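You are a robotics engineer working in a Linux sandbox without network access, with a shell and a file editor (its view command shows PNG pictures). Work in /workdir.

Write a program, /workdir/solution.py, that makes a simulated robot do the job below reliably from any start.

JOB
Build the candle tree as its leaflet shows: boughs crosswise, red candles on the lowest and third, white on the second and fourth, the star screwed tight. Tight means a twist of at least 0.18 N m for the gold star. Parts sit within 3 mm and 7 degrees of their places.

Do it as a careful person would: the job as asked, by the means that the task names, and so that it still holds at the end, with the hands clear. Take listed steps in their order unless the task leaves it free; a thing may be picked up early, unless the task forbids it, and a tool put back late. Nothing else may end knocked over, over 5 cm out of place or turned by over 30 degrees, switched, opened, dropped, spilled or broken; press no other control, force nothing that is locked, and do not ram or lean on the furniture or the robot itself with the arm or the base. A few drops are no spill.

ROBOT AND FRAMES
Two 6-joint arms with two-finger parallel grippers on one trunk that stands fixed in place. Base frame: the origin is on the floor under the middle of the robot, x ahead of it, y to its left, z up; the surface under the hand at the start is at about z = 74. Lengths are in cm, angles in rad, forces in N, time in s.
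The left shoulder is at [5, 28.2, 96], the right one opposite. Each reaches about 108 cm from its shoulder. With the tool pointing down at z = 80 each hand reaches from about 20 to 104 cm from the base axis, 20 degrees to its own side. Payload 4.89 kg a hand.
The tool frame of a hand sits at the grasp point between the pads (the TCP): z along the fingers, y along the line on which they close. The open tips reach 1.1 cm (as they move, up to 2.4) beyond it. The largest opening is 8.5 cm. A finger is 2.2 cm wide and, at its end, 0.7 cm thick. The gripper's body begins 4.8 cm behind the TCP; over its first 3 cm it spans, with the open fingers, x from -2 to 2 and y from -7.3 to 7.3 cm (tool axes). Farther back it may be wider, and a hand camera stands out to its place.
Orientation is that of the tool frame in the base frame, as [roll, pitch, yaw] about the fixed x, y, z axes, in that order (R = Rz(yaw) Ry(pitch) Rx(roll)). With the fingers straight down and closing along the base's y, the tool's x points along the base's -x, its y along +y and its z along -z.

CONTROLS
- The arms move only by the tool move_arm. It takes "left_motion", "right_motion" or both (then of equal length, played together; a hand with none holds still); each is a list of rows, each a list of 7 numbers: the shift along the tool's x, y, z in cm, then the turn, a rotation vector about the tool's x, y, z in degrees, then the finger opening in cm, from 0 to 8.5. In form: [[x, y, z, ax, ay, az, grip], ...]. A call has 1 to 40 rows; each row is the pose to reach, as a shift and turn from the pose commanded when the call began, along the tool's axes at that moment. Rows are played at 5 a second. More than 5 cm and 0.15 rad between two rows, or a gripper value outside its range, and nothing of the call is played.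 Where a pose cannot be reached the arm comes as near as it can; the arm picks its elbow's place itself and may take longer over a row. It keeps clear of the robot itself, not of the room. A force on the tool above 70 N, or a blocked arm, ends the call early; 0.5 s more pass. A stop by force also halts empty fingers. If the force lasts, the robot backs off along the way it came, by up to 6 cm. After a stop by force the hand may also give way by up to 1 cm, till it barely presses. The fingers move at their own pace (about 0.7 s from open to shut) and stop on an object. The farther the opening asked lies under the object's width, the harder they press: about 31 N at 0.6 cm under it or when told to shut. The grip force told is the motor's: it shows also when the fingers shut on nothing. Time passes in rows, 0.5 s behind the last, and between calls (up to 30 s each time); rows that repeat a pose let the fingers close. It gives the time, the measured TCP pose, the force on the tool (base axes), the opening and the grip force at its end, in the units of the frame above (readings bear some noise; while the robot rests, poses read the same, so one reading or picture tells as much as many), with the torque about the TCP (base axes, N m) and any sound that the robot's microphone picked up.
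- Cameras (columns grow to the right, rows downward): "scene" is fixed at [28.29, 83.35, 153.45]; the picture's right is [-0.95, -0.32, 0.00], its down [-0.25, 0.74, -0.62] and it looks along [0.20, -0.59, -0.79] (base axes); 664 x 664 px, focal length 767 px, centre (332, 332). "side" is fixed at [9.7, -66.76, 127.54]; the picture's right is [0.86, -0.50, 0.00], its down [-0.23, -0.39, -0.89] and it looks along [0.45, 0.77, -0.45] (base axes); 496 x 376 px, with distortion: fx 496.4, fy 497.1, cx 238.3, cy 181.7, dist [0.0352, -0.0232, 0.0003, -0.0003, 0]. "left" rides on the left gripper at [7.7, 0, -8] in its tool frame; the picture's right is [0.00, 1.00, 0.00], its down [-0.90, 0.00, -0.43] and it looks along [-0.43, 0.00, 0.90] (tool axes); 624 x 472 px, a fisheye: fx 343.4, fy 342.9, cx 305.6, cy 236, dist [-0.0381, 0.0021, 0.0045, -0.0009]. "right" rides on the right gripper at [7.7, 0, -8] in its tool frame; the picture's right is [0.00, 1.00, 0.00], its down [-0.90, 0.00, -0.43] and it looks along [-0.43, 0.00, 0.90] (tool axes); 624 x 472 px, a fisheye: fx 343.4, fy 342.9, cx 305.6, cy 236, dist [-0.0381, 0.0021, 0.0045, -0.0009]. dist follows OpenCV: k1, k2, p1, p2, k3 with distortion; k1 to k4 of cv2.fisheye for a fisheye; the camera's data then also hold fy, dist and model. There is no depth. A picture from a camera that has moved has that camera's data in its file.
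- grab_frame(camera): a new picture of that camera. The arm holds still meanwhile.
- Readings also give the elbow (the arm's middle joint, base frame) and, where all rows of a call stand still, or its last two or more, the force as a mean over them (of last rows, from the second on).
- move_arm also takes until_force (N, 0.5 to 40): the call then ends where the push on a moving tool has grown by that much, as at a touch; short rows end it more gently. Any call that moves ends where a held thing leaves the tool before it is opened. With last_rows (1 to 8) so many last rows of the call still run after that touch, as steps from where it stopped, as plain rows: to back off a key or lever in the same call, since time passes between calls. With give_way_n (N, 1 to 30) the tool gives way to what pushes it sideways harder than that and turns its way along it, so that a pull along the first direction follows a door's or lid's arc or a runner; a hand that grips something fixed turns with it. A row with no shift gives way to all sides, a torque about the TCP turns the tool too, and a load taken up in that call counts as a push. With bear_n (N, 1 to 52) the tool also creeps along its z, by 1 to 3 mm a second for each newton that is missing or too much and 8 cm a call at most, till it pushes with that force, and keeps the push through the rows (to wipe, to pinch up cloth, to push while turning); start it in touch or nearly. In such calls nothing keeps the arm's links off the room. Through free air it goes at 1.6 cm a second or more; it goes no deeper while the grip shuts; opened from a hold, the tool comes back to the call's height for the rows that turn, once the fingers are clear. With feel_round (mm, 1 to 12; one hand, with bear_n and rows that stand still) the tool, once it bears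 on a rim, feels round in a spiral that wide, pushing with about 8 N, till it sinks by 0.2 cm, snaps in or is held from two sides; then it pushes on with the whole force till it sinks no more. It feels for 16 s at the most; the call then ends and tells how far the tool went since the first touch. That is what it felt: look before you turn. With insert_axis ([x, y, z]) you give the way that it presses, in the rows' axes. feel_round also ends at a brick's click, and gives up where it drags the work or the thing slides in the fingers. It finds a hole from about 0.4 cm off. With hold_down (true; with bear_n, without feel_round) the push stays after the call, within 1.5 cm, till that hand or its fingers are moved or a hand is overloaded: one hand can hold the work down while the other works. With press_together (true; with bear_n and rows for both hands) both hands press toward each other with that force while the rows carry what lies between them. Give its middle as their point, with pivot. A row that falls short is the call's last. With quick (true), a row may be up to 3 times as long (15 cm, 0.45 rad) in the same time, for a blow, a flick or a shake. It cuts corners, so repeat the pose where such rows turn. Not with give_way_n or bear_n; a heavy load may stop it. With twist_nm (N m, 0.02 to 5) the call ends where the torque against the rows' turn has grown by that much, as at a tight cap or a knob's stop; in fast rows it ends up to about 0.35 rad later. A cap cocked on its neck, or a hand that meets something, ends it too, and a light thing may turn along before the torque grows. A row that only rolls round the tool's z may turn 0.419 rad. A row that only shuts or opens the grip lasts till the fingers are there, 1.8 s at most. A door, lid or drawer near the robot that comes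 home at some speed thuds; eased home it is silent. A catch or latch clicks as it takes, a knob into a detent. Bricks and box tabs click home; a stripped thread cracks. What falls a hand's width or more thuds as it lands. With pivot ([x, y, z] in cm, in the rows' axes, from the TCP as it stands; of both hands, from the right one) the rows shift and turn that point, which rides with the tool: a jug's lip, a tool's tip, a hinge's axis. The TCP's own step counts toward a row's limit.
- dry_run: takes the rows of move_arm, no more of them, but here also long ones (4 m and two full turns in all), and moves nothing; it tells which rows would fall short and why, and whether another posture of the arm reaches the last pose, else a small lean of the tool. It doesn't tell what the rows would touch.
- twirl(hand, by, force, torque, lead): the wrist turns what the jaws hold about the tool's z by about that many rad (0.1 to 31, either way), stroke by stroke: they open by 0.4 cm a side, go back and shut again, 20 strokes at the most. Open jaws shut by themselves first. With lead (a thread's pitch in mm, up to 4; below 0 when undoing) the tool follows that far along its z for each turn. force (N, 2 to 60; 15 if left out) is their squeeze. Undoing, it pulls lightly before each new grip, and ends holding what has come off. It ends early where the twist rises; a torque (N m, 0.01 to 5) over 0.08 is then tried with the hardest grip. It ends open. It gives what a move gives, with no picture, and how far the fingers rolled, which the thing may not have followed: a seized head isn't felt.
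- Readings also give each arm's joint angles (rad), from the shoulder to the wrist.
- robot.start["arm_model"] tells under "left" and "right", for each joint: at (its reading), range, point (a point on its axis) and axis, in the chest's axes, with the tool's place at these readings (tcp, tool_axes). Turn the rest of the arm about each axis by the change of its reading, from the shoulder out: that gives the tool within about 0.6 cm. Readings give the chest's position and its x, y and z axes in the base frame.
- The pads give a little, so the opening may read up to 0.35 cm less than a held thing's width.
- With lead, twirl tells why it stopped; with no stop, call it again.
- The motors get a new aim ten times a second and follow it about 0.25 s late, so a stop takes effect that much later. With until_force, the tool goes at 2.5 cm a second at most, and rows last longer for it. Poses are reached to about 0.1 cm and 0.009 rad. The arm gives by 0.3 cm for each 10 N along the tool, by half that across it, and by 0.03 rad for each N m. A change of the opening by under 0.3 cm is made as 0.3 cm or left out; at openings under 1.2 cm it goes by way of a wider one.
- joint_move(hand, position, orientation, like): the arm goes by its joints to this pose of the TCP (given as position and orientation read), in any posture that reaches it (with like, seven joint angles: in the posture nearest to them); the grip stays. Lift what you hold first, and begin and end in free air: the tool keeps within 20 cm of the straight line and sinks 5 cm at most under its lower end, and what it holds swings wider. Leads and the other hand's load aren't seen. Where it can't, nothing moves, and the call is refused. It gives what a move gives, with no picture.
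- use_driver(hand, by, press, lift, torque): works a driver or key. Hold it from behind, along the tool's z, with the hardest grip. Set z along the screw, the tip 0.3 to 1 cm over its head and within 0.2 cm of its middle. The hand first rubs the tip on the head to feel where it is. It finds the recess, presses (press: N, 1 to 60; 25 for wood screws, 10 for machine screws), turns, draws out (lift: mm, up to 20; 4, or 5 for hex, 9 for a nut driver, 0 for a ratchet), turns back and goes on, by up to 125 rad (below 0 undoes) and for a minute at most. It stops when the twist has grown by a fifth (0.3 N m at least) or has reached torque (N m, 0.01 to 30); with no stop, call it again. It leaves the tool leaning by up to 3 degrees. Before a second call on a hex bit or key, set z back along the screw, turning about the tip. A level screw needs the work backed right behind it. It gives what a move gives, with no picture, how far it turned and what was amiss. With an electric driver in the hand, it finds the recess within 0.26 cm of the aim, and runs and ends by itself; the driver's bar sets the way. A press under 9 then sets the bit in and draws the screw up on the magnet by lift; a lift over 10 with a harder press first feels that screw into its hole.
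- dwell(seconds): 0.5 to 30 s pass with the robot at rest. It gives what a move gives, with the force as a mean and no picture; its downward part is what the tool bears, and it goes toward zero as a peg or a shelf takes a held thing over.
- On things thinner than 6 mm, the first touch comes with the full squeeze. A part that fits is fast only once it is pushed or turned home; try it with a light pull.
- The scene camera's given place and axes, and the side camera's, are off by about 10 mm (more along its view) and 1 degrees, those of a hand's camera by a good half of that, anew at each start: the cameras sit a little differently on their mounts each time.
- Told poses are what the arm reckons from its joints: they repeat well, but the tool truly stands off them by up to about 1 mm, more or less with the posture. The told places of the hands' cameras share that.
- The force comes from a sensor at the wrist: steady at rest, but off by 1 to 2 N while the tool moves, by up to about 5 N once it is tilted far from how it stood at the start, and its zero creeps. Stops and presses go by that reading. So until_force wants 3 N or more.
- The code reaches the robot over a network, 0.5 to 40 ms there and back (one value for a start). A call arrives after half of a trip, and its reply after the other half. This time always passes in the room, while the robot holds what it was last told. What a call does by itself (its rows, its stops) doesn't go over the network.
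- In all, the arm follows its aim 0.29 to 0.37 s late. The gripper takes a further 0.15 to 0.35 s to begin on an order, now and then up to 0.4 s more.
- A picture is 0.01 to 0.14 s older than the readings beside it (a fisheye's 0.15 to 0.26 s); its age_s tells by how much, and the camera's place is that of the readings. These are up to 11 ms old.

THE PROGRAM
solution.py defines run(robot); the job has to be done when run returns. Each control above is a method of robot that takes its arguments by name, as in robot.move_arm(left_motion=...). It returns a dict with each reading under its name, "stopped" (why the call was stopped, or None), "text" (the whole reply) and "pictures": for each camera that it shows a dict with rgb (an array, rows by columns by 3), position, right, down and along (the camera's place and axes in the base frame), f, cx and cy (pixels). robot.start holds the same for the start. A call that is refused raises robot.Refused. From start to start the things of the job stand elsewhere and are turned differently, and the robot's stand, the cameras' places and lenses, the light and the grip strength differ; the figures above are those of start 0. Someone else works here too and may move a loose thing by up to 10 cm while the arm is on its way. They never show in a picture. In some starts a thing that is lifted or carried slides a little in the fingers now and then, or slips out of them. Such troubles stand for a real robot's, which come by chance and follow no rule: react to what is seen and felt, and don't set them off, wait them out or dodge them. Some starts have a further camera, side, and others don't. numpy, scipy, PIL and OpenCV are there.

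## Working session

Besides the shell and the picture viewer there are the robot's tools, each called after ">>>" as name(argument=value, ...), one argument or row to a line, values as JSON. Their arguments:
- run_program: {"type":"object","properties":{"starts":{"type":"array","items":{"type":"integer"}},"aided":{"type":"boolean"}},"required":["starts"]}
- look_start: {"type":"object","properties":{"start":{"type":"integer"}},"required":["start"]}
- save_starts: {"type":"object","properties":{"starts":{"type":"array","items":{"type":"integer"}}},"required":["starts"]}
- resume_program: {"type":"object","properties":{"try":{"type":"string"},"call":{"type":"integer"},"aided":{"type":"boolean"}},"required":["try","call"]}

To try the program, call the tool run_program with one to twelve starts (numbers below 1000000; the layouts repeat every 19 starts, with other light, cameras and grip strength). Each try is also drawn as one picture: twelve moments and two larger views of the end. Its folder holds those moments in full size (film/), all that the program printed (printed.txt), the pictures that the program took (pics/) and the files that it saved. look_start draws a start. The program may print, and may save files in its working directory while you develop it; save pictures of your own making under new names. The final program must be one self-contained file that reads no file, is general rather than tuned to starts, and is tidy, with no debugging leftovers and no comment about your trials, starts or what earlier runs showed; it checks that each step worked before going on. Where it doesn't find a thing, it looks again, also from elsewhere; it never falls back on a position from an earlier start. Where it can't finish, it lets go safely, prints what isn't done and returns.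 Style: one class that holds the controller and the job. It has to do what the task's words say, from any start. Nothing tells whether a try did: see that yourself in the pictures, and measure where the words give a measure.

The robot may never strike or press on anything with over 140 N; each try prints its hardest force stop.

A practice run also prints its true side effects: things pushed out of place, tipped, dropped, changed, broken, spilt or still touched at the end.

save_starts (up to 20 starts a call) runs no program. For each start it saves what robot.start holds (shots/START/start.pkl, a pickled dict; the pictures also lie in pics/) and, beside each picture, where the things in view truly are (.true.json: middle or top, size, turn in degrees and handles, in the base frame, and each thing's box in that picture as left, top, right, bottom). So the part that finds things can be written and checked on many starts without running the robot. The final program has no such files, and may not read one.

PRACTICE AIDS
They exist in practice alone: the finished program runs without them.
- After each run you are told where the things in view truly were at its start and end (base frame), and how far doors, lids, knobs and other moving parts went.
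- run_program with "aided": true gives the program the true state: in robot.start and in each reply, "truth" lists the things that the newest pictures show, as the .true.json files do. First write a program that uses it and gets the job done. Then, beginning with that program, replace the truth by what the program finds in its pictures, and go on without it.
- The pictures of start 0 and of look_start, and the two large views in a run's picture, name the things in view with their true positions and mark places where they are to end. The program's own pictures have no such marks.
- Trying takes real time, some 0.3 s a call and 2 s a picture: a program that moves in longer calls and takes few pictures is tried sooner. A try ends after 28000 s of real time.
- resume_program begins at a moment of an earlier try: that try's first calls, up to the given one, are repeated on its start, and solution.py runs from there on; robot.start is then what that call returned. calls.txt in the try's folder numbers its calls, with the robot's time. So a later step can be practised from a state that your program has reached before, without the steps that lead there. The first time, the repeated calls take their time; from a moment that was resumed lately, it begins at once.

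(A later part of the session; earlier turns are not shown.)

```bash
cd /workdir && sed -n 421,900p solution.py
```

```text
def placed(part, pose):
    """A copy of the part at another pose."""
    return Record(**{**vars(part), "pose": pose})


def joined(parts):
    """The stand and what sits on it as one part."""
    if len(parts) == 1:
        return placed(parts[0], parts[0].pose)
    seats = [(part, inv(parts[0].pose) @ part.pose) for part in parts]
    pieces = [piece(item.colour, apply(seat, item.points)) for part, seat in seats for item in part.pieces]
    skin = np.vstack([apply(seat, part.skin) for part, seat in seats])
    return Record(**{**vars(parts[0]), "kind": "tree", "colour": "red and green", "pieces": pieces, "skin": skin})


def lying(part):
    """Whether a part that has to be held from its top lies on its side or upside down."""
    return part.kind != "bead" and lean(part.pose) > 45


def settled(part):
    """The pose into which a part would sink on a bare table, but for its height."""
    excess = min((lean(part.pose) - lean(rest) for rest in part.rests), key=abs)
    return part.pose @ turn(*excess * unit(np.cross((0, 0, 1), part.pose[2, :3])))


def lose(part):
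    """Notes that a part has to be looked for, near where it was."""
    part.pose, part.last_seen = None, part.pose


def middle(part):
    return apply(part.pose, (0, 0, part.skin[:, 2].max() / 2))


# ---------------------------------------------------------------- finding and measuring parts

def ramp(values, zero, one):
    return np.clip((values - zero) / (one - zero), 0, 1)


def colour_map(view, colour):
    """How well each pixel matches a paint, from 0 to 255. In the shade, green loses its hue."""
    if colour not in view.maps:
        warm, yellow, light = chroma(view.rgb)
        warm, yellow = warm - view.tint[0], yellow - view.tint[1]
        shade = 0.7 * ramp(light - np.percentile(light[::4, ::4], 70), -0.9, -1.2) * ramp(warm, 0.2, 0.08)
        match = {"green": lambda: np.maximum(ramp(warm, -0.18, -0.3), shade) * ramp(yellow, -0.42, -0.3),
                 "red": lambda: ramp(warm - 0.8 * yellow, 0.25, 0.42) * ramp(warm, -0.05, 0.05),
                 "gold": lambda: ramp(yellow - 0.6 * abs(warm), 0.2, 0.38),
                 "white": lambda: (ramp(yellow + 0.5 * warm, -0.04, -0.14) * ramp(abs(warm + 0.1), 0.22, 0.16)
                                   * ramp(light, 3.6, 4.0)),
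                 "wood": lambda: ramp(abs(warm - 0.08), 0.34, 0.24) * ramp(abs(yellow - 0.15), 0.4, 0.27),
                 "any": lambda: np.ones_like(warm)}[colour]()
        view.maps[colour] = (255 * match).astype(np.uint8)
    return view.maps[colour]


def crossing(planes, eye, points):
    """Where sight lines enter a convex piece, 1 being at the points; infinite where they miss it."""
    rate = (points - eye) @ planes[:, :3].T
    rate[abs(rate) < 1e-9] = 1e-9
    at = -(planes[:, :3] @ eye + planes[:, 3]) / rate
    enter, leave = np.where(rate < 0, at, 0).max(1), np.where(rate > 0, at, np.inf).min(1)
    return np.where(enter < leave, enter, np.inf)


def along_loop(loop, eye, spacing):
    """Points at even angles of sight along a closed line, and the line's direction there."""
    corners = np.vstack([loop, loop[:1]])
    steps = np.linspace(0, len(loop), 8 * len(loop) + 1)

    def at(places):
        return np.stack([np.interp(places, np.arange(len(corners)), axis) for axis in corners.T], 1)

    arc = np.r_[0, norm(np.diff(unit(at(steps) - eye), axis=0), axis=1).cumsum()]
    count = max(6, int(arc[-1] / spacing))
    places = np.interp((np.arange(count) + 0.5) * arc[-1] / count, arc, steps)
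    return at(places), unit(np.diff(corners, axis=0))[np.minimum(places.astype(int), len(loop) - 1)]


def visible_edges(view, part, others, floor):
    """Points on a part's outline and marks that a view can see: place, outward normal in the picture, paint."""
    pose = part.pose
    eye = apply(inv(pose), view.pose[:3, 3])
    loops = [(mark, "mark") for mark in part.marks]
    for item in part.pieces:
        sight = unit(item.points - eye)
        ahead = unit(sight.mean(0))
        flat = sight @ np.linalg.svd(ahead[None])[2][1:].T / np.maximum(sight @ ahead, 0.02)[:, None]
        loops.append((item.points[cv2.convexHull(flat.astype(np.float32), returnPoints=False)[:, 0]], item.colour))
    points, tangents, inner, colours = [], [], [], []
    for loop, colour in loops:
        places, ways = along_loop(loop, eye, 3.5 / view.focal[0])
        points.append(places)
        tangents.append(ways)
        inner.append(unit(loop.mean(0) - places))
        colours += [colour] * len(places)
    points, tangents, inner, colours = np.vstack(points), np.vstack(tangents), np.vstack(inner), np.array(colours)
    world = apply(pose, points)
    pixels = project(view, world)
    normals = unit(project(view, apply(pose, points + 0.01 * tangents)) - pixels)[:, ::-1] * (1, -1)
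    normals *= -np.sign((normals * (project(view, apply(pose, points + 0.01 * inner)) - pixels)).sum(1))[:, None]
    keep = (sample(view.free, pixels) == 255) & (world[:, 2] > floor)
    near = 1 - 0.15 / norm(points - eye, axis=1)
    for other in [part] + others:
        local, local_eye = apply(inv(other.pose), world), apply(inv(other.pose), view.pose[:3, 3])
        sight = unit(local - local_eye)
        for item in other.pieces:
            toward = item.centre - local_eye
            close = keep & (toward @ toward - (sight @ toward) ** 2 < (item.radius + 0.2) ** 2)
            if close.any():
                enter = crossing(item.planes + (0, 0, 0, 0.01 if other is part else -0.1), local_eye, local[close])
                keep[close] = (enter > near[close]) & ~(np.isfinite(enter) & (colours[close] == item.colour))
    return points[keep], normals[keep], colours[keep]


def find_edges(view, pixels, normals, colours, reach):
    """For each point the offset along its normal of the likeliest edge, and how distinct that is (0 to 1)."""
    offsets = np.arange(-reach - 3, reach + 4)
    lines = pixels[:, None] + offsets[:, None] * normals[:, None]
    across = normals[:, None, ::-1] * (1, -1)
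    profile = sum(sample(view.rgb, lines + k * across).astype(float) for k in (-1, 0, 1)) / 3
    slope = norm(profile[:, 4:-2] - profile[:, 2:-4], axis=2) / (profile.mean((1, 2))[:, None] + 30)
    slope = np.pad(slope, ((0, 0), (1, 1)), constant_values=9.0)
    paint = np.ones(lines.shape[:2])
    for colour in set(colours) - {"mark"}:
        paint[colours == colour] = sample(colour_map(view, colour), lines[colours == colour]) / 255
    inside, outside = np.maximum(paint[:, :-6], paint[:, 1:-5]), paint[:, 6:]
    strength = slope[:, 1:-1]
    merit = np.sqrt(strength) * (0.15 + 0.2 * inside + np.maximum(inside - outside, 0))
    merit *= (strength >= slope[:, :-2]) & (strength > slope[:, 2:])
    merit *= np.exp(-(offsets[3:-3] / reach) ** 2)
    rows, best = np.arange(len(pixels)), merit.argmax(1)
    before, peak, after = (slope[rows, best + k] for k in range(3))
    fraction = np.clip((after - before) / (2 * np.maximum(2 * peak - before - after, 1e-6)), -0.5, 0.5)
    distinct = ramp(peak, 0.04, 0.22) * (merit[rows, best] > 0) * (0.4 + 0.6 * inside[rows, best])
    return best - reach + fraction, distinct


def fit(part, pose, views, spread, others=(), floor=-1.0, pivot=shift()):
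    """Moves a pose till the part's edges lie on those in the pictures.

    `spread` is the expected error along and about the axes of `pivot`, a frame on the part. Gives the
    pose, the share of the visible edges that were found, and the same share for the marks alone."""
    tries = [align(part, pose, views, spread, others, floor, pivot, reaches)
             for reaches in ((8, 6, 4, 3, 3), (40, 30, 20, 14, 9, 6, 4, 3), (3, 3, 3))]
    best = max(tries, key=lambda result: result.score + 0.02 * (result is tries[0]))
    return best


def align(part, pose, views, spread, others, floor, pivot, reaches):
    def moved(change):
        return pose @ pivot @ motion(change) @ inv(pivot)

    spread = np.r_[spread, 0.7]  # the last unknown is a common widening of the outline, in pixels
    state = np.zeros(7)
    for reach in reaches:
        change = (state * spread)[:6]
        now, nudged = moved(change), [moved(change + step) for step in 0.01 * np.eye(6)]
        slopes, offsets, distinct, marked = [], [], [], []
        for view in views:
            hiding = list(others) + [load for load in view.loads if load.skin is not part.skin]
            points, normals, colours = visible_edges(view, placed(part, now), hiding, floor)
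            if len(points) < 6:
                continue
            pixels = project(view, apply(now, points))
            offset, weight = find_edges(view, pixels, normals, colours, reach)
            columns = [((project(view, apply(near, points)) - pixels) * normals).sum(1) / 0.01 for near in nudged]
            slopes.append(np.stack(columns + [colours != "mark"], 1) * spread)
            offsets.append(offset - slopes[-1][:, 6] * state[6])
            distinct.append(weight)
            marked.append(colours == "mark")
        if sum(map(len, offsets)) < 12:
            return Record(pose=pose, score=0.0, marks=0.0)
        slopes, offsets, distinct, marked = map(np.concatenate, (slopes, offsets, distinct, marked))
        step = np.zeros(7)
        for scale in reach * np.array([1.0, 0.5, 0.25, 0.2]):
            weights = distinct / (1 + ((offsets - slopes @ step) / scale) ** 2) / 3
            step = np.linalg.solve(slopes.T * weights @ slopes + np.eye(7), slopes.T * weights @ offsets - state)
        state += step
    misses = abs(offsets - slopes @ step)
    bevel = np.maximum(1, 0.08 * norm(slopes[:, :3] / spread[:3], axis=1))  # from close by, a mark is a band
    return Record(pose=moved((state * spread)[:6]), score=(distinct * ramp(misses, 2, 1)).mean(),
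                  marks=(distinct * ramp(misses / bevel, 2, 1))[marked].sum() / max(1, marked.sum()))


def cells(points):
    """Rows and columns of points in a plan map."""
    index = np.round((np.asarray(points)[..., :2] - (AREA[0], AREA[2])) / CELL).astype(int)
    return np.clip(index[..., 0], 0, PLAN[0] - 1), np.clip(index[..., 1], 0, PLAN[1] - 1)


def top_map(parts):
    """Plan map of the parts' heights; far below the table where there is none."""
    tops = np.full(PLAN, -99, np.float32)
    for part in parts:
        points = apply(part.pose, part.skin)
        np.maximum.at(tops, cells(points), points[:, 2].astype(np.float32))
    return tops


def evidence(views, heights, region):
    """Plan maps of how well the views agree that there is a surface with each paint."""
    rows, cols = np.nonzero(region)
    padding = -len(rows) % 100 + 100
    rows, cols = np.pad(rows, (0, padding)).reshape(100, -1), np.pad(cols, (0, padding)).reshape(100, -1)
    maps = {colour: np.zeros(PLAN, np.float32) for colour in ("green", "red", "white", "gold", "wood")}
    for level, colours in ((0.9, maps), (4.0, ("red", "white")), (heights[rows, cols] - 0.5, maps)):
        surface = grid(CELL)[rows, cols]
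        surface[..., 2] = level
        total, sums = np.full(rows.shape, 0.05), dict.fromkeys(colours, 0.0)
        for view in views:
            pixels, seen = plan_view(view, surface)
            weight = seen * np.square(unit(surface - view.pose[:3, 3])[..., 2]) ** 2
            total += weight
            for colour in colours:
                sums[colour] += weight * sample(colour_map(view, colour), pixels) / 255
        for colour in colours:
            maps[colour][rows, cols] = np.maximum(maps[colour][rows, cols], sums[colour] / total * (total > 0.8))
    return maps


def candidates(part, rest, plan, allowed, count):
    """Spots at which the outline of a resting part best fits a plan map of its paint."""
    points = apply(rest, part.skin)[:, :2]
    half = int((norm(points, axis=1).max() + 1.5) / CELL)
    shape = np.zeros((2 * half + 1,) * 2, np.float32)
    shape[tuple((np.round(points / CELL).astype(int) + half).T)] = 1
    border = cv2.dilate(shape, disc(1.25)) - cv2.dilate(shape, disc(0.5))
    template = shape / shape.sum() - border / border.sum()
    long = part.kind in ("bough", "tree")
    period = 180 if long else 360 if lean(rest) > 45 else 180 if part.kind == "star" else 1
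    best, best_yaw = np.zeros(PLAN, np.float32), np.zeros(PLAN)
    for yaw in range(0, period, 3 if long else 12):
        turned = cv2.warpAffine(template, cv2.getRotationMatrix2D((half, half), yaw, 1), template.shape)
        match = cv2.filter2D(plan, -1, turned, borderType=cv2.BORDER_CONSTANT)
        best_yaw[match > best] = yaw
        best = np.maximum(best, match)
    spots = []
    best *= allowed
    while len(spots) < count and best.max() > 0.2:
        row, col = np.unravel_index(best.argmax(), PLAN)
        spots.append(shift(AREA[0] + row * CELL, AREA[2] + col * CELL) @ turn(z=best_yaw[row, col]))
        best[cv2.dilate(top_map([placed(part, spots[-1] @ rest)]), disc(1.5)) > 0] = 0
    return spots


def nearest_views(views, point, count):
    seeing = [view for view in views if sample(view.free, project(view, [point]))[0] == 255]
    return sorted(seeing, key=lambda view: norm(view.pose[:3, 3] - point))[:count]


def believable(part, result, expected=False):
    """Whether a fit shows the part. Less is asked where it is expected than in a search."""
    ease = 0.7 if expected else 1.0
    marked = part.kind in ("bough", "bead") and abs(result.pose[2, 2]) > 0.7
    return (result.score > ease * (0.72 if part.colour in ("red", "green") and part.kind != "stand" else 0.55)
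            and (result.marks > ease * 0.78 or not marked))


def measure_loose(part, pose, views, others):
    """Fits a loose part. One that lies flat, or stands upright, is taken to do so exactly."""
    standing = part.kind == "candle" and lean(pose) < 45
    floor = pose[2, 3] + 1.5 if standing else -1
    free = fit(part, pose, views, (0.7, 0.7, 0.7, 6, 6, 6), others, floor=floor)
    foot = RACK_FLOOR if standing and free.pose[2, 3] > RACK_FLOOR / 2 else 0
    if lean(free.pose) < 20 and free.pose[2, 3] < foot + 1:
        level = shift(*middle(placed(part, free.pose))[:2], foot) @ turn(z=bearing(free.pose[:, 0]))
        flat = fit(part, level, views, (0.5, 0.5, 0.005, 0.01, 0.01, 4), others, floor=floor)
        if flat.score > free.score - 0.1:
            return flat
    return free


def read_scene(views):
    """What a set of views from above shows: relief, paints, and where low things such as parts may be."""
    measured = relief(views)
    heights = filled(measured)
    ground = cv2.morphologyEx(heights, cv2.MORPH_OPEN, disc(2.75))
    maps = evidence(views, heights, cv2.dilate(measured, disc(5)) >= 0)
    maps["wood"] *= ramp(heights - ground, 0.9, 1.8) * ramp(heights - ground, 4.6, 3.8)
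    maps["red and green"] = np.minimum(maps["red"] + maps["green"], 1)
    from_tall = CELL * ndimage.distance_transform_edt(cv2.erode(heights, disc(1.75)) < 8)
    low = (cv2.dilate(measured, disc(1)) >= 0) & (from_tall > np.where(cv2.dilate(ground, disc(1.5)) > 2.75, 8, 3.5))
    return Record(views=views, measured=measured, peaks=cv2.dilate(heights, disc(0.5)), ground=ground, maps=maps,
                  low=low)


def sightings(model, rest, count, known, scene):
    """Believable fits of a part that rests in this attitude, the best first."""
    standing = lean(rest) < 45
    racked = standing and model.kind == "candle"
    yaws = {"stand": (0, 30, 60), "tree": (0, 90)} if standing else {"bead": range(0, 180, 20), "candle": (0, 180)}
    taken = cv2.dilate(top_map(known), disc(0.5)) > 0
    allowed = scene.peaks > 2 if model.kind == "tree" else scene.low & (scene.peaks >= 1.2 * racked)
    results = []
    for spot in candidates(model, rest, scene.maps[model.colour] * ~taken, allowed, count + 4):
        under = scene.ground[cells(spot[:3, 3])]
        lifts = [RACK_FLOOR] if racked else [0] + [under - 0.3] * int(1.2 < under < 4)
        near = nearest_views(scene.views, spot[:3, 3] + (0, 0, 2), 5)
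        others = [part for part in known if apart(part.pose, spot) < 20]
        fits = [measure_loose(model, shift(z=lift) @ spot @ turn(z=yaw) @ rest, near, others)
                for lift in lifts for yaw in yaws.get(model.kind, (0,))]
        results += [result for result in fits if believable(model, result)
                    and -0.7 < apply(result.pose, model.skin)[:, 2].min() < max(lifts) + 1.6]
    return sorted(results, key=lambda result: -result.score)


def detect(wanted, known, scene):
    """Gives a pose to each of the wanted parts that the scene shows, apart from the known parts."""
    known = list(known)
    groups = {part.name: [other for other in wanted if other.name == part.name] for part in wanted}
    for rank, missing in itertools.product(range(3), groups.values()):
        if not missing or rank >= len(missing[0].rests):
            continue
        model = missing[0]
        for result in sightings(model, model.rests[rank], len(missing), known, scene):
            centre = middle(placed(model, result.pose))
            if missing and all(norm(centre - middle(part)) > 2.5 for part in known if part.colour == model.colour):
                missing[0].pose = result.pose
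                known.append(missing.pop(0))


# ---------------------------------------------------------------- reach, clearance and grasps

MARGINS = (0.0, 0.25, 0.5, 0.75, 1.25, 2.0, 3.0)
LINK_RADIUS = 7.0
BODY = np.vstack([box_points((6.2, -1.7, -11.5), (9.9, 1.7, -8.2), 0.6),
                  box_points((2, -1.5, -12), (7, 1.5, -9.5), 0.8), box_points((-5.6, -2.2, -12), (-2, 2.2, -8.4), 0.6),
                  circle(2.8, -8.3), *(circle(4.0, z) for z in np.arange(-19, -8, 1.0))])
HAND_EXTREMES = np.array([CAMERA + (1, 0, -2), (0, 5, -6), (0, -5, -6), (0, 0, 0), (-4, 0, -10), (0, 0, -15)])
PARKED = {hand: shift(37, 6 + 57 * SIDE[hand], 38) @ pointing() for hand in HANDS}


def arm_geometry(model, chest):
    """The lengths and offsets of an arm, from the robot's own model of it.

    `neighbour` is to hold the other, parked arm; `barred` collects places of the wrist that proved out of reach."""
    points, side = np.array(model["point"]), np.array(model["axis"][1])
    lateral = (points - points[0]) @ side
    flat = points - np.outer(lateral, side)
    return Record(base=apply(chest, points[0]), neighbour=np.full((1, 3), 1e3), barred=[],
                  upper_offset=lateral[1], forearm_offset=lateral[3], wrist_offset=lateral[5],
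                  upper=norm(flat[3] - flat[1]), fore=norm(flat[4] - flat[3]),
                  link=abs((points[6] - points[5]) @ model["axis"][5]),
                  hand=(model["tcp"] - points[5]) @ model["tool_axes"][2])


def posture(arm, tool):
    """How an arm stands, elbow up, for a pose of its tool, and how awkward that is (infinite if impossible)."""
    axis = tool[:3, 2]
    wrist = tool[:3, 3] - arm.hand * axis
    radius = max(norm((wrist - arm.base)[:2]), 15.0)
    heading = bearing(wrist - arm.base) - np.degrees(np.arcsin(arm.wrist_offset / radius))
    ahead, side, up = turn(z=heading)[:3, :3].T
    link = unit(np.cross(axis, side))
    knuckle = wrist - arm.link * link
    out, rise = (knuckle - arm.base) @ ahead, (knuckle - arm.base) @ up
    stretch = np.hypot(out, rise)
    roll = np.degrees(np.arctan2(np.cross(link, tool[:3, 0]) @ axis, -link @ tool[:3, 0]))
    slope = np.arctan2(rise, out) + np.arccos(np.clip(
        (stretch ** 2 + arm.upper ** 2 - arm.fore ** 2) / (2 * stretch * arm.upper), -1, 1))
    elbow = arm.base + arm.forearm_offset * side + arm.upper * (np.cos(slope) * ahead + np.sin(slope) * up)
    joints = [wrist + 5 * axis, wrist, knuckle, knuckle + (arm.forearm_offset - arm.wrist_offset) * side, elbow]
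    links = np.linspace(joints[:-1], joints[1:], 5).reshape(-1, 3)
    berth = min(cdist(links, arm.neighbour).min() - 13, cdist(apply(tool, HAND_EXTREMES), arm.neighbour).min() - 11)
    spare = min((stretch - 18) / 10, (arm.upper + arm.fore - 1.5 - stretch) / 6, (169 - abs(roll)) / 10,
                (0.9 - abs(axis @ side)) / 0.1, berth / 3, *(norm(wrist - place) - 1.5 for place in arm.barred))
    return Record(twist=heading + roll, strain=np.inf if spare < 0 or out < 10 else max(0.0, 1 - spare),
                  links=links, elbow=elbow, side=side)


def upper_arm(arm, tool):
    """Points along an arm's upper link and in the joint housings at its ends."""
    stance = posture(arm, tool)
    offset = arm.upper_offset * stance.side
    ends = np.array([arm.base, stance.elbow - arm.forearm_offset * stance.side]) + offset
    return np.vstack([np.linspace(*ends, 12), ends + np.outer((2, 6), unit(offset))])


def raised(arm, tool, height):
    """The tool's pose raised to a height, or as far as the arm reaches."""
    poses = (at_height(tool, z) for z in np.arange(height, tool[2, 3], -2))
    return next((pose for pose in poses if posture(arm, pose).strain < np.inf), tool)


def between(arm, start, goal, step, step_angle):
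    """Poses on the way from one to another. The tool rolls the way round that the wrist allows."""
    ends = []
    for pose in (start, goal):
        swing = unit(np.cross((0, 0, -1), pose[:3, 2])) * (180 - lean(pose))
        twist, near = bearing(-(turn(*-swing) @ pose)[:, 0]), posture(arm, pose).twist
        ends.append(np.r_[pose[:3, 3], swing, near + wrap(twist - near)])
    change = ends[1] - ends[0]
    count = int(max(norm(change[:3]) / step, (norm(change[3:6]) + abs(change[6])) / step_angle)) + 1
    return [motion(state[:6]) @ pointing(state[6]) for state in np.linspace(*ends, count + 1)[1:]]


def trace(arm, stops, step, step_angle):
    """Poses on the way from the first stop through all the others."""
    return [pose for start, goal in zip(stops, stops[1:]) for pose in between(arm, start, goal, step, step_angle)]


@functools.lru_cache(maxsize=None)
def hand_points(width):
    """Points on the fingers, and on the rest of the hand."""
    boxes = finger_boxes(width)
    return (np.vstack([box_points(*box, 0.4) for box in boxes[:4]]),
            np.vstack([box_points(*box, 0.7) for box in boxes[4:]] + [BODY]))


def obstacle_maps(clutter, parts):
    """Plan maps of the height of all things, widened by each of the margins and by an arm's thickness."""
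    heights = np.maximum(clutter, top_map(parts))
    maps = [cv2.dilate(heights, disc(margin)) for margin in MARGINS]
    return np.stack(maps + [cv2.dilate(maps[-1], disc(LINK_RADIUS - MARGINS[-1]))], -1)


def gap(maps, points, headroom):
    """The widest margin that the points keep from all things; below zero if they touch one."""
    clear = (points[:, 2:] - maps[cells(points)][:, :-1]).min(0) > 0.05 + headroom * np.array(MARGINS)
    return MARGINS[clear.sum() - 1] if clear[0] else -1.0


def hazard(arm, tool, width, maps):
    """Cost of a pose of the tool: zero in the open, infinite if it is out of reach or touches something."""
    stance = posture(arm, tool)
    if stance.strain == np.inf:
        return np.inf
    fingers, rest = (apply(tool, points) for points in hand_points(round(width, 1)))
    if (fingers[:, 2].min() < 0.08 or rest[:, 2].min() < 1
            or (stance.links[:, 2] - LINK_RADIUS < np.maximum(maps[cells(stance.links)][:, -1], 0)).any()):
        return np.inf
    finger_gap, rest_gap = gap(maps, fingers, 0), gap(maps, rest, 0.6)
    if finger_gap < 0 or rest_gap < 0.5:
        return np.inf
    return stance.strain + 0.6 / (0.25 + min(finger_gap, 1.25)) - 0.4 + 1.5 / rest_gap - 0.5


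def twins(part):
    """Changes of pose that leave a part looking the same."""
    spins = [turn(z=yaw) for yaw in range(0, 360, {"bead": 15, "candle": 15, "stand": 90}.get(part.kind, 180))]
    return spins + [shift(z=BEAD_HEIGHT) @ turn(x=180) @ spin for spin in spins if part.kind == "bead"]


def bough_holds(bough, purpose):
    """Costs and poses of a tool that takes a bough by its sides, as deep as the table allows."""
    def tool(back, tilt, roll=0, yaw=0):
        height = 2.33 * np.cos(np.radians(tilt)) + 1.1 * np.sin(np.radians(abs(tilt))) + abs(roll) / 50
        return shift(-back, 0, 0.6) @ turn(x=roll) @ shift(z=height - 0.35) @ pointing(yaw, -tilt)

    if purpose == "pass":
        return [(0, tool(0.5 if lying(bough) else 4, -45, yaw=180))]
    holds, rolls = [(0.3, 0, 0), (0.1, 2.6, 30), (0.4, 1.5, 36), (1.0, 4.4, 21), (2.5, 6.2, 10)], (0,)
    if purpose == "shift":
        holds = [(abs(back) / 5 + abs(tilt) / 100, back, tilt)
                 for back in (0, -3.5, 3.5, -7, 7) for tilt in (0, -25, 25)]
        rolls = (0, -10, 10)
    return [(cost + abs(roll) / 10, tool(back, tilt, roll))
            for cost, back, tilt in holds for roll in rolls if abs(back) < bough.length / 2]


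def grasps(part, purpose):
    """Ways to hold a part, to "mount" it, to "pass" it to the other hand or only to "shift" it on the table.

    Boughs and beads are held aslant, so that the hand can follow them down beside the post."""
    def from_the_side(z, slope, depth):
        return [(abs(tilt) / 50, shift(z=z) @ turn(y=slope + tilt) @ turn(z=flip) @ shift(z=-depth - abs(tilt) / 90))
                for flip in (0, 180) for tilt in tilts]

    tilts = (0, -25, 25) if purpose == "shift" else (0,)
    if part.kind == "bough":
        side_up = OVERTURNED if purpose != "mount" and lying(part) else shift()
        width, ways = 3.0, [(cost, side_up @ tool) for cost, tool in bough_holds(part, purpose)]
    elif part.kind == "bead":
        width, ways = 3.0, [(tilt / 200, shift(z=1.35) @ pointing(0, -tilt) @ shift(z=-depth))
                            for tilt, depth in ((0, 1.5), (20, 1.7), (38, 1.88))]
```

```bash
cd /workdir && sed -n 901,1400p solution.py
```

```text
        ways += from_the_side(1.25, 90, 1.4) * (purpose == "shift")
    elif part.kind == "stand":
        width, ways = 1.2, [(z / 10, shift(z=z) @ pointing(0, -40) @ shift(z=-1.2)) for z in (6, 9, 12)]
    elif purpose != "mount" and lying(part):
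        width, ways = (2.7, from_the_side(0.5, 83.3, 1.4)) if part.kind == "star" else (1.3, from_the_side(1.1, 90, 1.95))
    elif part.kind == "candle":
        width, ways = 1.3, [(abs(tilt) / 20, shift(z=4.1) @ pointing(0, tilt) @ shift(z=-1.3)) for tilt in (0, -22, 22)]
    else:
        width, ways = 1.0, [(0, shift(z=5.5) @ pointing(90))]
    return [Record(cost=cost + extra, tool=tool, width=width, opening=width + room)
            for cost, tool in ways for room, extra in ((1.6, 0), (0.8, 0.5))]


def grasp_options(arm, part, pose, grasp, maps, changes):
    """The part's twin poses at which this grasp is possible, cheapest first, as (cost, pose)."""
    options = []
    for change in changes:
        tool = pose @ change @ grasp.tool
        if lean(tool) > 118 and abs(tool[2, 1]) < 0.3:
            cost = hazard(arm, tool, grasp.opening, maps)
            if cost < np.inf:
                cost += min(max(posture(arm, at_height(tool, z)).strain for z in (tool[2, 3] + 4, STUD_TOP + 8)), 3)
                options.append((cost + abs(bearing(-tool[:, 0])) / 600 + 3 * abs(tool[2, 1]), pose @ change))
    return sorted(options, key=lambda option: option[0])


# ---------------------------------------------------------------- the robot at work

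NUDGES = np.vstack([np.zeros(3), circle(0.1, 0, count=6), circle(0.2, 0, count=8)])  # to feel for a hole
SCATTER = np.repeat((0.06, 0.3), 3)  # of the poses that an arm reaches
AWKWARD = 7.0  # the cost of a plan from which it is better to move the part first
TIGHT = 0.26  # N m; the job asks for at least 0.18


class TreeBuilder:
    """The controller and the job. A step that goes amiss raises RuntimeError and is then tried again."""

    def __init__(self, robot):
        self.robot = robot
        self.setbacks = (RuntimeError, ValueError, robot.Refused)
        self.failures, self.balks, self.trim, self.cleared = 0, dict.fromkeys(HANDS, 0), 0.0, []
        self.chance = np.random.default_rng(0)
        self.reading = robot.start
        chest = shift(*self.reading["chest position"]) @ shift(z=-TABLE)
        chest[:3, :3] = np.transpose(self.reading["chest axes"])
        self.arms = {hand: arm_geometry(robot.start["arm_model"][hand], chest) for hand in HANDS}
        for hand, arm in self.arms.items():
            self.arms[OTHER[hand]].neighbour = upper_arm(arm, PARKED[hand])
        self.table = dict.fromkeys(HANDS, TABLE)
        self.mount = dict.fromkeys(HANDS, shift())
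        self.tint = dict.fromkeys(HANDS)
        self.held = dict.fromkeys(HANDS)
        self.aim = {hand: self.pose(hand) for hand in HANDS}
        self.opening = {hand: min(8.5, self.width(hand)) for hand in HANDS}
        self.relief = np.full(PLAN, -1, np.float32)
        self.clutter = np.full(PLAN, -99, np.float32)
        self.doubt = np.zeros(PLAN, int)
        self.stand = make_stand()
        self.tree = [self.stand]
        self.post_measured = False
        self.boughs = [make_bough(length, colour) for length, colour in LEAFLET]
        self.candles = [make_candle(colour) for _, colour in LEAFLET * 2 if colour]
        self.loose = self.boughs + [make_star()] + self.candles + [make_bead() for _ in LEAFLET]

    # ---- moving

    def pose(self, hand):
        pose = shift(*self.reading[hand + "_position"]) @ shift(z=-self.table[hand])
        pose[:3, :3] = Rotation.from_euler("xyz", self.reading[hand + "_orientation"]).as_matrix()
        return pose

    def force(self, hand):
        return np.array(self.reading[hand + "_ft_force"])

    def width(self, hand):
        return self.reading[hand + "_width"]

    def twist(self, hand):
        return self.reading[hand + "_ft_torque"][2]

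    def rows(self, hand, poses):
        rows, spin = [], np.zeros(3)
        for pose in poses:
            row = as_vector(inv(self.aim[hand]) @ pose)
            spin = min((row[3:] + whole * unit(row[3:]) for whole in (0, -360)), key=lambda way: norm(way - spin))
            rows.append(np.r_[row[:3], spin, self.opening[hand]].tolist())
        return rows

    def move(self, hand, *goals, opening=None, step=4.0, step_angle=7.5, free=False, **options):
        """Moves through the goals. False if the arm stopped short of the last.

        Rows count from the commanded pose, the aim. As the arm gives under load, a reading
        corrects the aim only in free air and after a stop."""
        if opening is not None:
            self.opening[hand] = opening
        poses = trace(self.arms[hand], (self.aim[hand], *goals), step, step_angle)
        while poses:
            rows = list(itertools.takewhile(lambda row: norm(row[3:6]) < 200, self.rows(hand, poses[:40])))
            self.reading = self.robot.move_arm(**{hand + "_motion": rows}, **options)
            self.aim[hand], poses = poses[len(rows) - 1], poses[len(rows):]
            error = as_vector(inv(self.aim[hand]) @ self.pose(hand))
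            stopped = self.reading["stopped"] or norm(error[:3]) > 1 or norm(error[3:]) > 4
            if free or stopped:
                self.aim[hand] = self.aim[hand] @ motion(error - 0.75 * np.clip(error, -SCATTER, SCATTER))
            self.check_grip(hand)
            if stopped:
                return False
        return True

    def go(self, hand, *goals, **options):
        """Moves through free air. A hand that is balked backs off, and does the rest of the step by feel."""
        start = self.aim[hand]
        if self.balks[hand] or self.trim:
            options.setdefault("until_force", 15)
        if not self.move(hand, *goals, free=True, **options):
            self.balks[hand] += 1
            way = [start] + trace(self.arms[hand], (start, *goals), 1.0, 5)
            reached = np.argmin([norm(as_vector(inv(pose) @ self.aim[hand]) / SCATTER) for pose in way])
            self.move(hand, *way[reached::-1][:5], free=True, until_force=15)
            raise RuntimeError(f"the {hand} hand was stopped on its way")

    def set_fingers(self, hand, opening):
        self.move(hand, self.aim[hand], self.aim[hand], opening=opening)

    def check_grip(self, hand):
        """Notices a slip. The fingers then open, as they may have shut on the post instead."""
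        held = self.held[hand]
        if held and (self.width(hand) < held.width / 2 or "left the tool" in str(self.reading["stopped"])):
            self.release(hand)
            lose(held.part)
            raise RuntimeError(f"the {held.part.name} slipped out of the fingers")

    def reachable(self, hand, *tools):
        """Whether the robot confirms that the hand can go to these poses in turn, each time from above."""
        arm, start = self.arms[hand], self.aim[hand]
        stops = [raised(arm, tool, height) for tool in (start, *tools) for height in (30, 0, 30)]
        try:
            reply = self.robot.dry_run(**{hand + "_motion": self.rows(hand, trace(arm, stops[1:], 30, 45))})
        except self.robot.Refused:
            return False
        return "every row is in reach" in reply["text"]

    def things(self, *without):
        return [part for part in self.tree + self.loose
                if part.pose is not None and not any(part is other for other in without)]

    def racked(self):
        return [part for part in self.things() if part.kind == "candle" and abs(part.pose[2, 3] - RACK_FLOOR) < 0.03]

    def maps(self, *without):
        """The relief shows things a little too wide; their outlines are trimmed where there is no other way."""
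        return obstacle_maps(cv2.erode(self.clutter, disc(self.trim)), self.things(*without))

    def roomy(self, hand, tool, maps, margin):
        """Whether the hand, with what it holds, keeps off the table and this margin from everything on it."""
        width, held = round(self.width(hand)), self.held[hand]
        load = [apply(held.inner, held.part.skin[::5])] if held else []
        points = apply(tool, np.vstack([*hand_points(width), *load]))
        return (hazard(self.arms[hand], tool, width, maps) < np.inf and points[:, 2].min() > 1
                and gap(maps, points, 0.8) >= margin)

    def travel(self, hand, goal, opening=None):
        """Goes up, across and down to the goal.

        The stand may have been moved, so an empty hand crosses above the post and comes down beside it by feel."""
        arm, maps, start = self.arms[hand], self.maps(), self.aim[hand]
        low = 0 if self.held[hand] or apart(start, goal) < 8 else STUD_TOP + 5
        step, hub = 3.0 if self.held[hand] else 4.5, shift(50, 22 * SIDE[hand], 30) @ pointing()
        for stops, margin, lowest in (([goal], 2.0, low), ([hub, goal], 2.0, low), ([goal], 0.25, 36)):
            line = [start] + trace(arm, [start] + stops, step - 0.1, 7.2)
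            for height in np.arange(max(lowest, min(start[2, 3], goal[2, 3])), 48, 2.5):
                way = [raised(arm, tool, height) for tool in line]
                if not all(self.roomy(hand, tool, maps, margin) for tool in trace(arm, way, 2.3, 8)):
                    continue
                if opening not in (None, self.opening[hand]) and way[0] is not start:
                    self.go(hand, way.pop(0), step=step)
                if self.held[hand] or goal[2, 3] > STUD_TOP or apart(goal, self.stand.pose) > 22:
                    return self.go(hand, *way, goal, opening=opening, step=step)
                self.go(hand, *way, opening=opening, step=step)
                return self.go(hand, goal, until_force=10)
        self.balks[hand] += 1
        raise RuntimeError(f"there is no free way for the {hand} hand")

    def park(self, hand):
        if norm(as_vector(inv(PARKED[hand]) @ self.aim[hand])) > 2:
            self.travel(hand, PARKED[hand])

    def lookout(self, hand, tool, rise):
        """A pose above the given one, moved on if there is room, so that the camera looks down on the spot."""
        maps, pose, onward = self.maps(), shift(z=rise) @ tool, shift(*-1.5 * unit(tool[:2, 0]))
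        for _ in range(0 if self.balks[hand] else 4):
            if self.roomy(hand, onward @ pose, maps, 1.25):
                pose = onward @ pose
        return pose

    # ---- looking

    def look(self, hand):
        self.reading = self.robot.dwell(seconds=0.5)
        self.check_grip(hand)
        picture = self.robot.grab_frame(camera=hand)["pictures"][hand]
        view = make_view(picture, hand, self.pose(hand), self.width(hand))
        view.told = shift(z=-self.table[hand]) @ view.told
        view.tint = self.tint[hand]
        view.loads = [placed(held.part, self.pose(side) @ held.inner) for side, held in self.held.items() if held]
        set_mount(view, self.mount[hand])
        return view

    def overview(self, hand, stations):
        """Pictures from high above the table; a station is the camera's x and y and the hand's yaw and tilt."""
        self.park(OTHER[hand])
        views = []
        for x, y, yaw, tilt in stations:
            tool = shift(x, y, 42) @ pointing(yaw, tilt) @ shift(*-CAMERA)
            if self.roomy(hand, tool, self.maps(), 2.0):
                self.travel(hand, tool, opening=0)
                views.append(self.look(hand))
        return views

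    def sweep(self, hand, offset=0):
        """An overview of this hand's half of the table."""
        side = SIDE[hand]
        rows = ((39, (49, 35, 21, 7), 0, 10), (52, (1, 14, 28, 42), 85, 12), (65, (49, 35, 21, 7), -60, 0))
        return self.overview(hand, [(x + offset, 13 + side * (y + offset), side * yaw, tilt - 18 * (k == 2))
                                    for x, ys, yaw, tilt in rows for k, y in enumerate(ys)])

    def prepare(self):
        """Surveys the table with both hands and calibrates their cameras on it."""
        for hand in HANDS:
            self.go(hand, at_height(self.aim[hand], 38), opening=0)
        everything = []
        for hand in HANDS:
            views = []
            for offset in (0, -5):
                views += self.sweep(hand, offset)
                self.tint[hand] = table_tint(views)
                for view in views:
                    view.tint = self.tint[hand]
                result = calibrate(views)
                if result:
                    break
            else:
                raise RuntimeError(f"the {hand} camera could not be calibrated")
            self.mount[hand], rise = result
            self.table[hand] += rise
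            self.aim[hand] = shift(z=-rise) @ self.aim[hand]
            for view in views:
                view.told, view.tool = shift(z=-rise) @ view.told, shift(z=-rise) @ view.tool
                set_mount(view, self.mount[hand])
            everything += views
        self.take_stock(everything)
        if not self.missing():
            self.doubt[self.clutter > 3.5] = 2  # what stands there is no part of the kit
        return True

    def take_stock(self, views):
        """Brings the places of the parts and the map of all other things up to date."""
        scene = read_scene(views)
        wall = far_edge(np.maximum(self.relief, scene.measured))
        scene.low &= self.doubt < 2
        scene.low[wall - 6:] = False
        if self.stand.pose is not None and not self.post_measured:
            whole = joined(self.tree)
            detect([whole], [], scene)
            facing = whole.pose[:, 0] @ self.stand.pose[:, 0] > 0
            self.follow_tree(upright(whole.pose) @ turn(z=0 if facing else 180))
        for part in self.loose:
            if part.pose is not None and scene.measured[cells(middle(part))] >= 0:
                result = measure_loose(part, part.pose, nearest_views(views, middle(part), 4), self.things(part))
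                part.pose, part.last_seen = (result.pose, None) if believable(part, result, True) else (None, part.pose)
        detect(self.missing(), self.things(), scene)

        measured = scene.measured.copy()
        measured[cv2.dilate(top_map(self.things()), disc(1.5)) > 0] = 0
        measured[cv2.dilate(top_map(self.racked()), disc(1.75)) > 0] = 2
        measured[cv2.dilate(top_map(self.tree[1:]), disc(5)) > 0] = -1
        self.relief = np.where(measured >= 0, measured, self.relief)
        heights = cv2.morphologyEx(filled(self.relief), cv2.MORPH_OPEN, disc(0.75))
        self.clutter = np.where(heights > 1.2, heights, -99).astype(np.float32)
        self.clutter[wall:] = 200

    def missing(self):
        return [part for part in self.tree + self.loose
                if part.pose is None and not any(held and held.part is part for held in self.held.values())]

    def look_round(self, place):
        """An overview of the surroundings of a place, taken with a free hand."""
        x, y = np.clip(place[0, 3] - 4, 42, 66), np.clip(place[1, 3], -35, 60)
        hand = max((hand for hand in HANDS if not self.held[hand]), key=lambda hand: SIDE[hand] * (y - 5))
        spots = [(x, y), *(circle(10, 0, count=6)[:, :2] + (x, y))]
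        return self.overview(hand, [(*spot, 0, np.clip(spot[0] - place[0, 3] + 12, -5, 25)) for spot in spots])

    def search(self, name):
        """Looks for lost parts where they were last seen, and for the part of this name all over the table."""
        for part in self.missing():
            if part.pose is None and part.last_seen is not None:
                views, part.last_seen = self.look_round(part.last_seen), None
                if not (part.host and self.confirm(part, views)):
                    part.host = None
                    self.take_stock(views)
        for offset in (4, -4):
            wanted = [part for part in self.loose if part.name == name]
            if self.stand.pose is None or 0 < len(wanted) == sum(part.name == name for part in self.missing()):
                self.take_stock([view for hand in HANDS if not self.held[hand] for view in self.sweep(hand, offset)])

    def distrust(self, part):
        """Counts a loose part as lost. A spot that disappoints twice is left out of later searches."""
        self.doubt += cv2.dilate(top_map([part]), disc(1)) > 0
        lose(part)

    def locate(self, part, views):
        """Measures a loose part from close by."""
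        result = measure_loose(part, part.pose, views, self.things(part))
        newest = fit(part, result.pose, views[-1:], (0.1, 0.1, 0.1, 1, 1, 1), self.things(part))
        if not (believable(part, result, expected=True) and newest.score > 0.3):
            self.distrust(part)
            raise RuntimeError(f"the {part.name} is not where it was")
        part.pose = shift(z=max(0.0, -0.1 - apply(result.pose, part.skin)[:, 2].min())) @ result.pose

    def follow_tree(self, pose):
        change = pose @ inv(self.stand.pose)
        for part in self.tree:
            part.pose = change @ part.pose

    def locate_tree(self, views):
        result = fit(joined(self.tree), self.stand.pose, views, (0.3, 0.3, 0.005, 0.01, 0.01, 0.01))
        if not believable(self.stand, result, expected=True):
            self.post_measured = False
            self.take_stock(self.look_round(self.stand.pose))
            raise RuntimeError("the stand is not where it was")
        self.follow_tree(upright(result.pose))

    def measure_post(self):
        """Finds how the square post is turned, from right above: by its outline, or by the boughs on it."""
        maps, whole = self.maps(), joined(self.tree)
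        options = [(hazard(self.arms[hand], tool, 4, maps) + abs(yaw) / 200 + self.handicap(hand), hand, tool)
                   for hand in HANDS if not self.held[hand] for yaw in range(-150, 151, 30)
                   for tool in [shift(*self.stand.pose[:2, 3], STUD_TOP + 10) @ pointing(yaw) @ shift(*-CAMERA)]]
        _, hand, tool = min(options, key=lambda option: option[0])
        self.park(OTHER[hand])
        self.travel(hand, shift(z=5) @ tool)
        before = self.stand.pose
        self.locate_tree([self.look(hand)])
        views = []
        for offset in circle(1.2, 0, count=3):
            self.go(hand, shift(*offset) @ self.stand.pose @ inv(before) @ tool)
            views.append(self.look(hand))
        spread = (0.3, 0.3, 0.1, 0.3, 0.3, 40)
        best = max((fit(whole, self.stand.pose @ turn(z=yaw), views, spread) for yaw in range(-75, 91, 15)),
                   key=lambda result: result.score)
        self.follow_tree(upright(fit(whole, best.pose, views, spread).pose))
        self.post_measured = True

    def check_held(self, hand, view, swivel=3):
        """Measures how the held part sits in the fingers now; it can slide along them and swivel between them."""
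        held = self.held[hand]
        grip, spread = inv(held.inner), (0.05, 0.05, 0.25, 0.2, swivel, 0.2)
        pivot = shift(*apply(grip, (0, 0, 1.5))) @ turn(z=bearing(grip[:, 1]) - 90)
        result = fit(held.part, view.tool @ held.inner, [view], spread, self.things(), pivot=pivot)
        if result.score > 0.4:
            held.inner = inv(view.tool) @ result.pose

    # ---- picking up

    def pick_options(self, part, purpose, maps):
        """All ways to take a loose part, cheapest first."""
        options = [Record(cost=cost + grasp.cost - 0.01 * SIDE[hand] * pose[1, 3], hand=hand, part=part, grasp=grasp,
                          pose=pose)
                   for hand in HANDS for grasp in grasps(part, purpose)
                   for cost, pose in grasp_options(self.arms[hand], part, part.pose, grasp, maps, twins(part))[:3]]
        return sorted(options, key=lambda option: option.cost)

    def handicap(self, hand):
        """An extra cost that varies the choices after setbacks, so that one plan does not fail again and again."""
        return 2 * self.balks[hand] + self.chance.uniform(0, self.failures // 2)

    def first_reachable(self, plans):
        """The cheapest plan that is in reach."""
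        for plan in sorted(plans, key=lambda plan: plan.cost + self.handicap(plan.hand)):
            arm = self.arms[plan.hand]
            if len(arm.barred) < 30 and plan.cost + sum(posture(arm, tool).strain for tool in plan.tools) < np.inf:
                self.park(OTHER[plan.hand])
                if self.reachable(plan.hand, *plan.tools):
                    return plan
                tool = plan.tools[-1 if self.reachable(plan.hand, plan.tools[0]) else 0]
                arm.barred.append(apply(tool, (0, 0, -arm.hand)))
        return None

    def take_hold(self, plan):
        """Goes to a part, measures it twice on the way down and closes the fingers on it."""
        hand, part, grasp = plan.hand, plan.part, plan.grasp
        part.pose = plan.pose
        self.travel(hand, self.lookout(hand, part.pose @ grasp.tool, 10), opening=grasp.opening)
        views = [self.look(hand)]
        self.locate(part, views)
        self.go(hand, shift(z=10) @ part.pose @ grasp.tool)
        self.descend(hand, shift(z=4) @ part.pose @ grasp.tool)
        views.append(self.look(hand))
        self.locate(part, views)
        self.descend(hand, shift(z=3) @ part.pose @ grasp.tool, part.pose @ grasp.tool)
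        self.close(hand, part, grasp)

    def pick(self, plan):
        """Takes hold of a part and lifts it, first drawing it out if it lies under a bough."""
        self.take_hold(plan)
        tool, roof = self.aim[plan.hand], cv2.dilate(top_map(self.tree[1:]), disc(0.5))
        points = apply(tool @ self.held[plan.hand].inner, plan.part.skin)
        outward, drawn = unit((tool - self.stand.pose)[:3, 3] * (1, 1, 0)), np.array([0, 0, 0.3])
        while (roof[cells(points + drawn)] > points[:, 2].max()).any() and norm(drawn) < 20:
            drawn += 0.5 * outward
        self.move(plan.hand, *(shift(*drawn) @ shift(z=z) @ tool for z in (0, 3)), step=0.5, until_force=15)

    def descend(self, hand, *goals):
        """Goes down with a light touch. If something is in the way, backs off and looks at the place again."""
        start = self.aim[hand]
        if not self.move(hand, *goals, step=0.5, until_force=5) and norm((self.aim[hand] - goals[-1])[:3, 3]) > 0.3:
            self.go(hand, at_height(self.aim[hand], start[2, 3] + 3), step=1)
            self.take_stock(self.look_round(goals[-1]))
            raise RuntimeError(f"something is in the way of the {hand} hand")

    def close(self, hand, part, grasp):
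        self.set_fingers(hand, 0)
        if abs(self.width(hand) - grasp.width + 0.1) > 0.4:
            self.set_fingers(hand, grasp.opening)
            lose(part)
            raise RuntimeError(f"the fingers missed the {part.name}")
        slip = (inv(self.pose(hand)) @ part.pose @ grasp.tool)[:3, 3]
        self.held[hand] = Record(part=part, width=grasp.width, inner=shift(slip[0], 0, slip[2]) @ inv(grasp.tool),
                                 tries=3 if part.kind in ("candle", "star") else 1)
        part.pose = None

    def release(self, hand, room=1.2):
        held, self.held[hand] = self.held[hand], None
        held.part.pose = self.pose(hand) @ held.inner
        self.set_fingers(hand, held.width + room)

    def rise(self, hand, height=4):
        self.go(hand, shift(z=height) @ self.aim[hand], step=1)

    def seat_options(self, hand, part, seat, tool, width, maps):
        """The turns of a part in its seat at which the hand, holding it so, has room, cheapest first."""
        changes = [change for change in twins(part) if lean(change) < 1]
        options, grasp = [], Record(tool=tool, opening=width + 1.2)
        for cost, pose in grasp_options(self.arms[hand], part, seat, grasp, maps, changes):
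            change = inv(seat) @ pose
            if part.kind == "candle":
                sight = np.linspace(apply(pose @ tool, CAMERA), apply(seat, (0, 0, 2)), 30)
                cost += 0.5 * abs((change @ tool)[1, 1]) + 3 * (gap(maps, sight, 0) < 1.25)
            options.append((cost, change))
        return sorted(options, key=lambda option: option[0])

    def mount_plans(self, part, seat, maps):
        """The ways to take a loose part that also let the hand put it into the seat."""
        plans, at_seat = [], {}
        for plan in self.pick_options(part, "mount", maps):
            key = (plan.hand, plan.grasp.tool.tobytes())
            if key not in at_seat:
                at_seat[key] = self.seat_options(plan.hand, part, seat, plan.grasp.tool, plan.grasp.width, maps)
            for cost, change in at_seat[key][:2]:
                tools = [pose @ plan.grasp.tool for pose in (plan.pose, seat @ change)]
                plans.append(Record(**{**vars(plan), "cost": plan.cost + cost}, goal=seat @ change, tools=tools))
        return plans

    def fetch(self, name, seat):
        """Gets a part of this name into a hand, ready for the seat, or else moves a part to make that possible."""
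        parts = [part for part in self.loose if part.name == name and part.pose is not None]
        if not parts:
            raise RuntimeError(f"no {name} was found")
        plans = [plan for part in parts for plan in self.mount_plans(part, seat, self.maps(part))]
        for plan in plans:
            plan.cost -= 0.3 * max(0, 22 - apart(plan.pose, self.stand.pose))  # what lies near the tree goes first
        plan = self.first_reachable(plans)
        if plan:
            if not (plan.cost > AWKWARD and self.set_aside(plan.part, seat) or self.make_way(plan)):
                self.pick(plan)
        elif not any(lying(part) and self.pass_over(part) or self.unblock(part, seat) for part in parts):
            self.trim = min(self.trim + 0.5, 1.5)
            raise RuntimeError(f"there is no room to handle the {name}")

    def unblock(self, part, seat=None):
        """Moves a part that is hard to get at, or the neighbour that is most in its way. False if nothing helps."""
        def ways(others):
            maps = self.maps(part, *others)
            return len(self.pick_options(part, "shift", maps) + ([] if seat is None else self.mount_plans(part, seat, maps)))

        if self.tip_over(part) or self.set_aside(part, seat):
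            return True
        near = [other for other in self.things(part, *self.tree)
                if min(apart(other.pose, place) for place in (part.pose, self.stand.pose)) < 18]
        near.sort(key=lambda other: (-ways([other]), apart(other.pose, part.pose)))
        return (ways(near) > ways([]) and any(self.set_aside(other) for other in near[:3])
                or part.kind == "bough" and self.drag_clear(part))

    def drag_clear(self, bough):
        """Draws a hemmed-in bough toward the open with the fingertips on its top. False if that gains no room."""
        maps, points = self.maps(bough), apply(bough.pose, bough.skin[::20])
        room = np.minimum(self.bare_table(maps), 4)
        offset = max(circle(4, 0, count=16), key=lambda way: room[cells([points + way / 2, points + way])].mean())
        top, plans = upright(bough.pose, middle(bough)[2] + BOUGH_HEIGHT / 2), []
        for hand, yaw, tilt in itertools.product(HANDS, (-90, 90), (0, -22, 22)):
```

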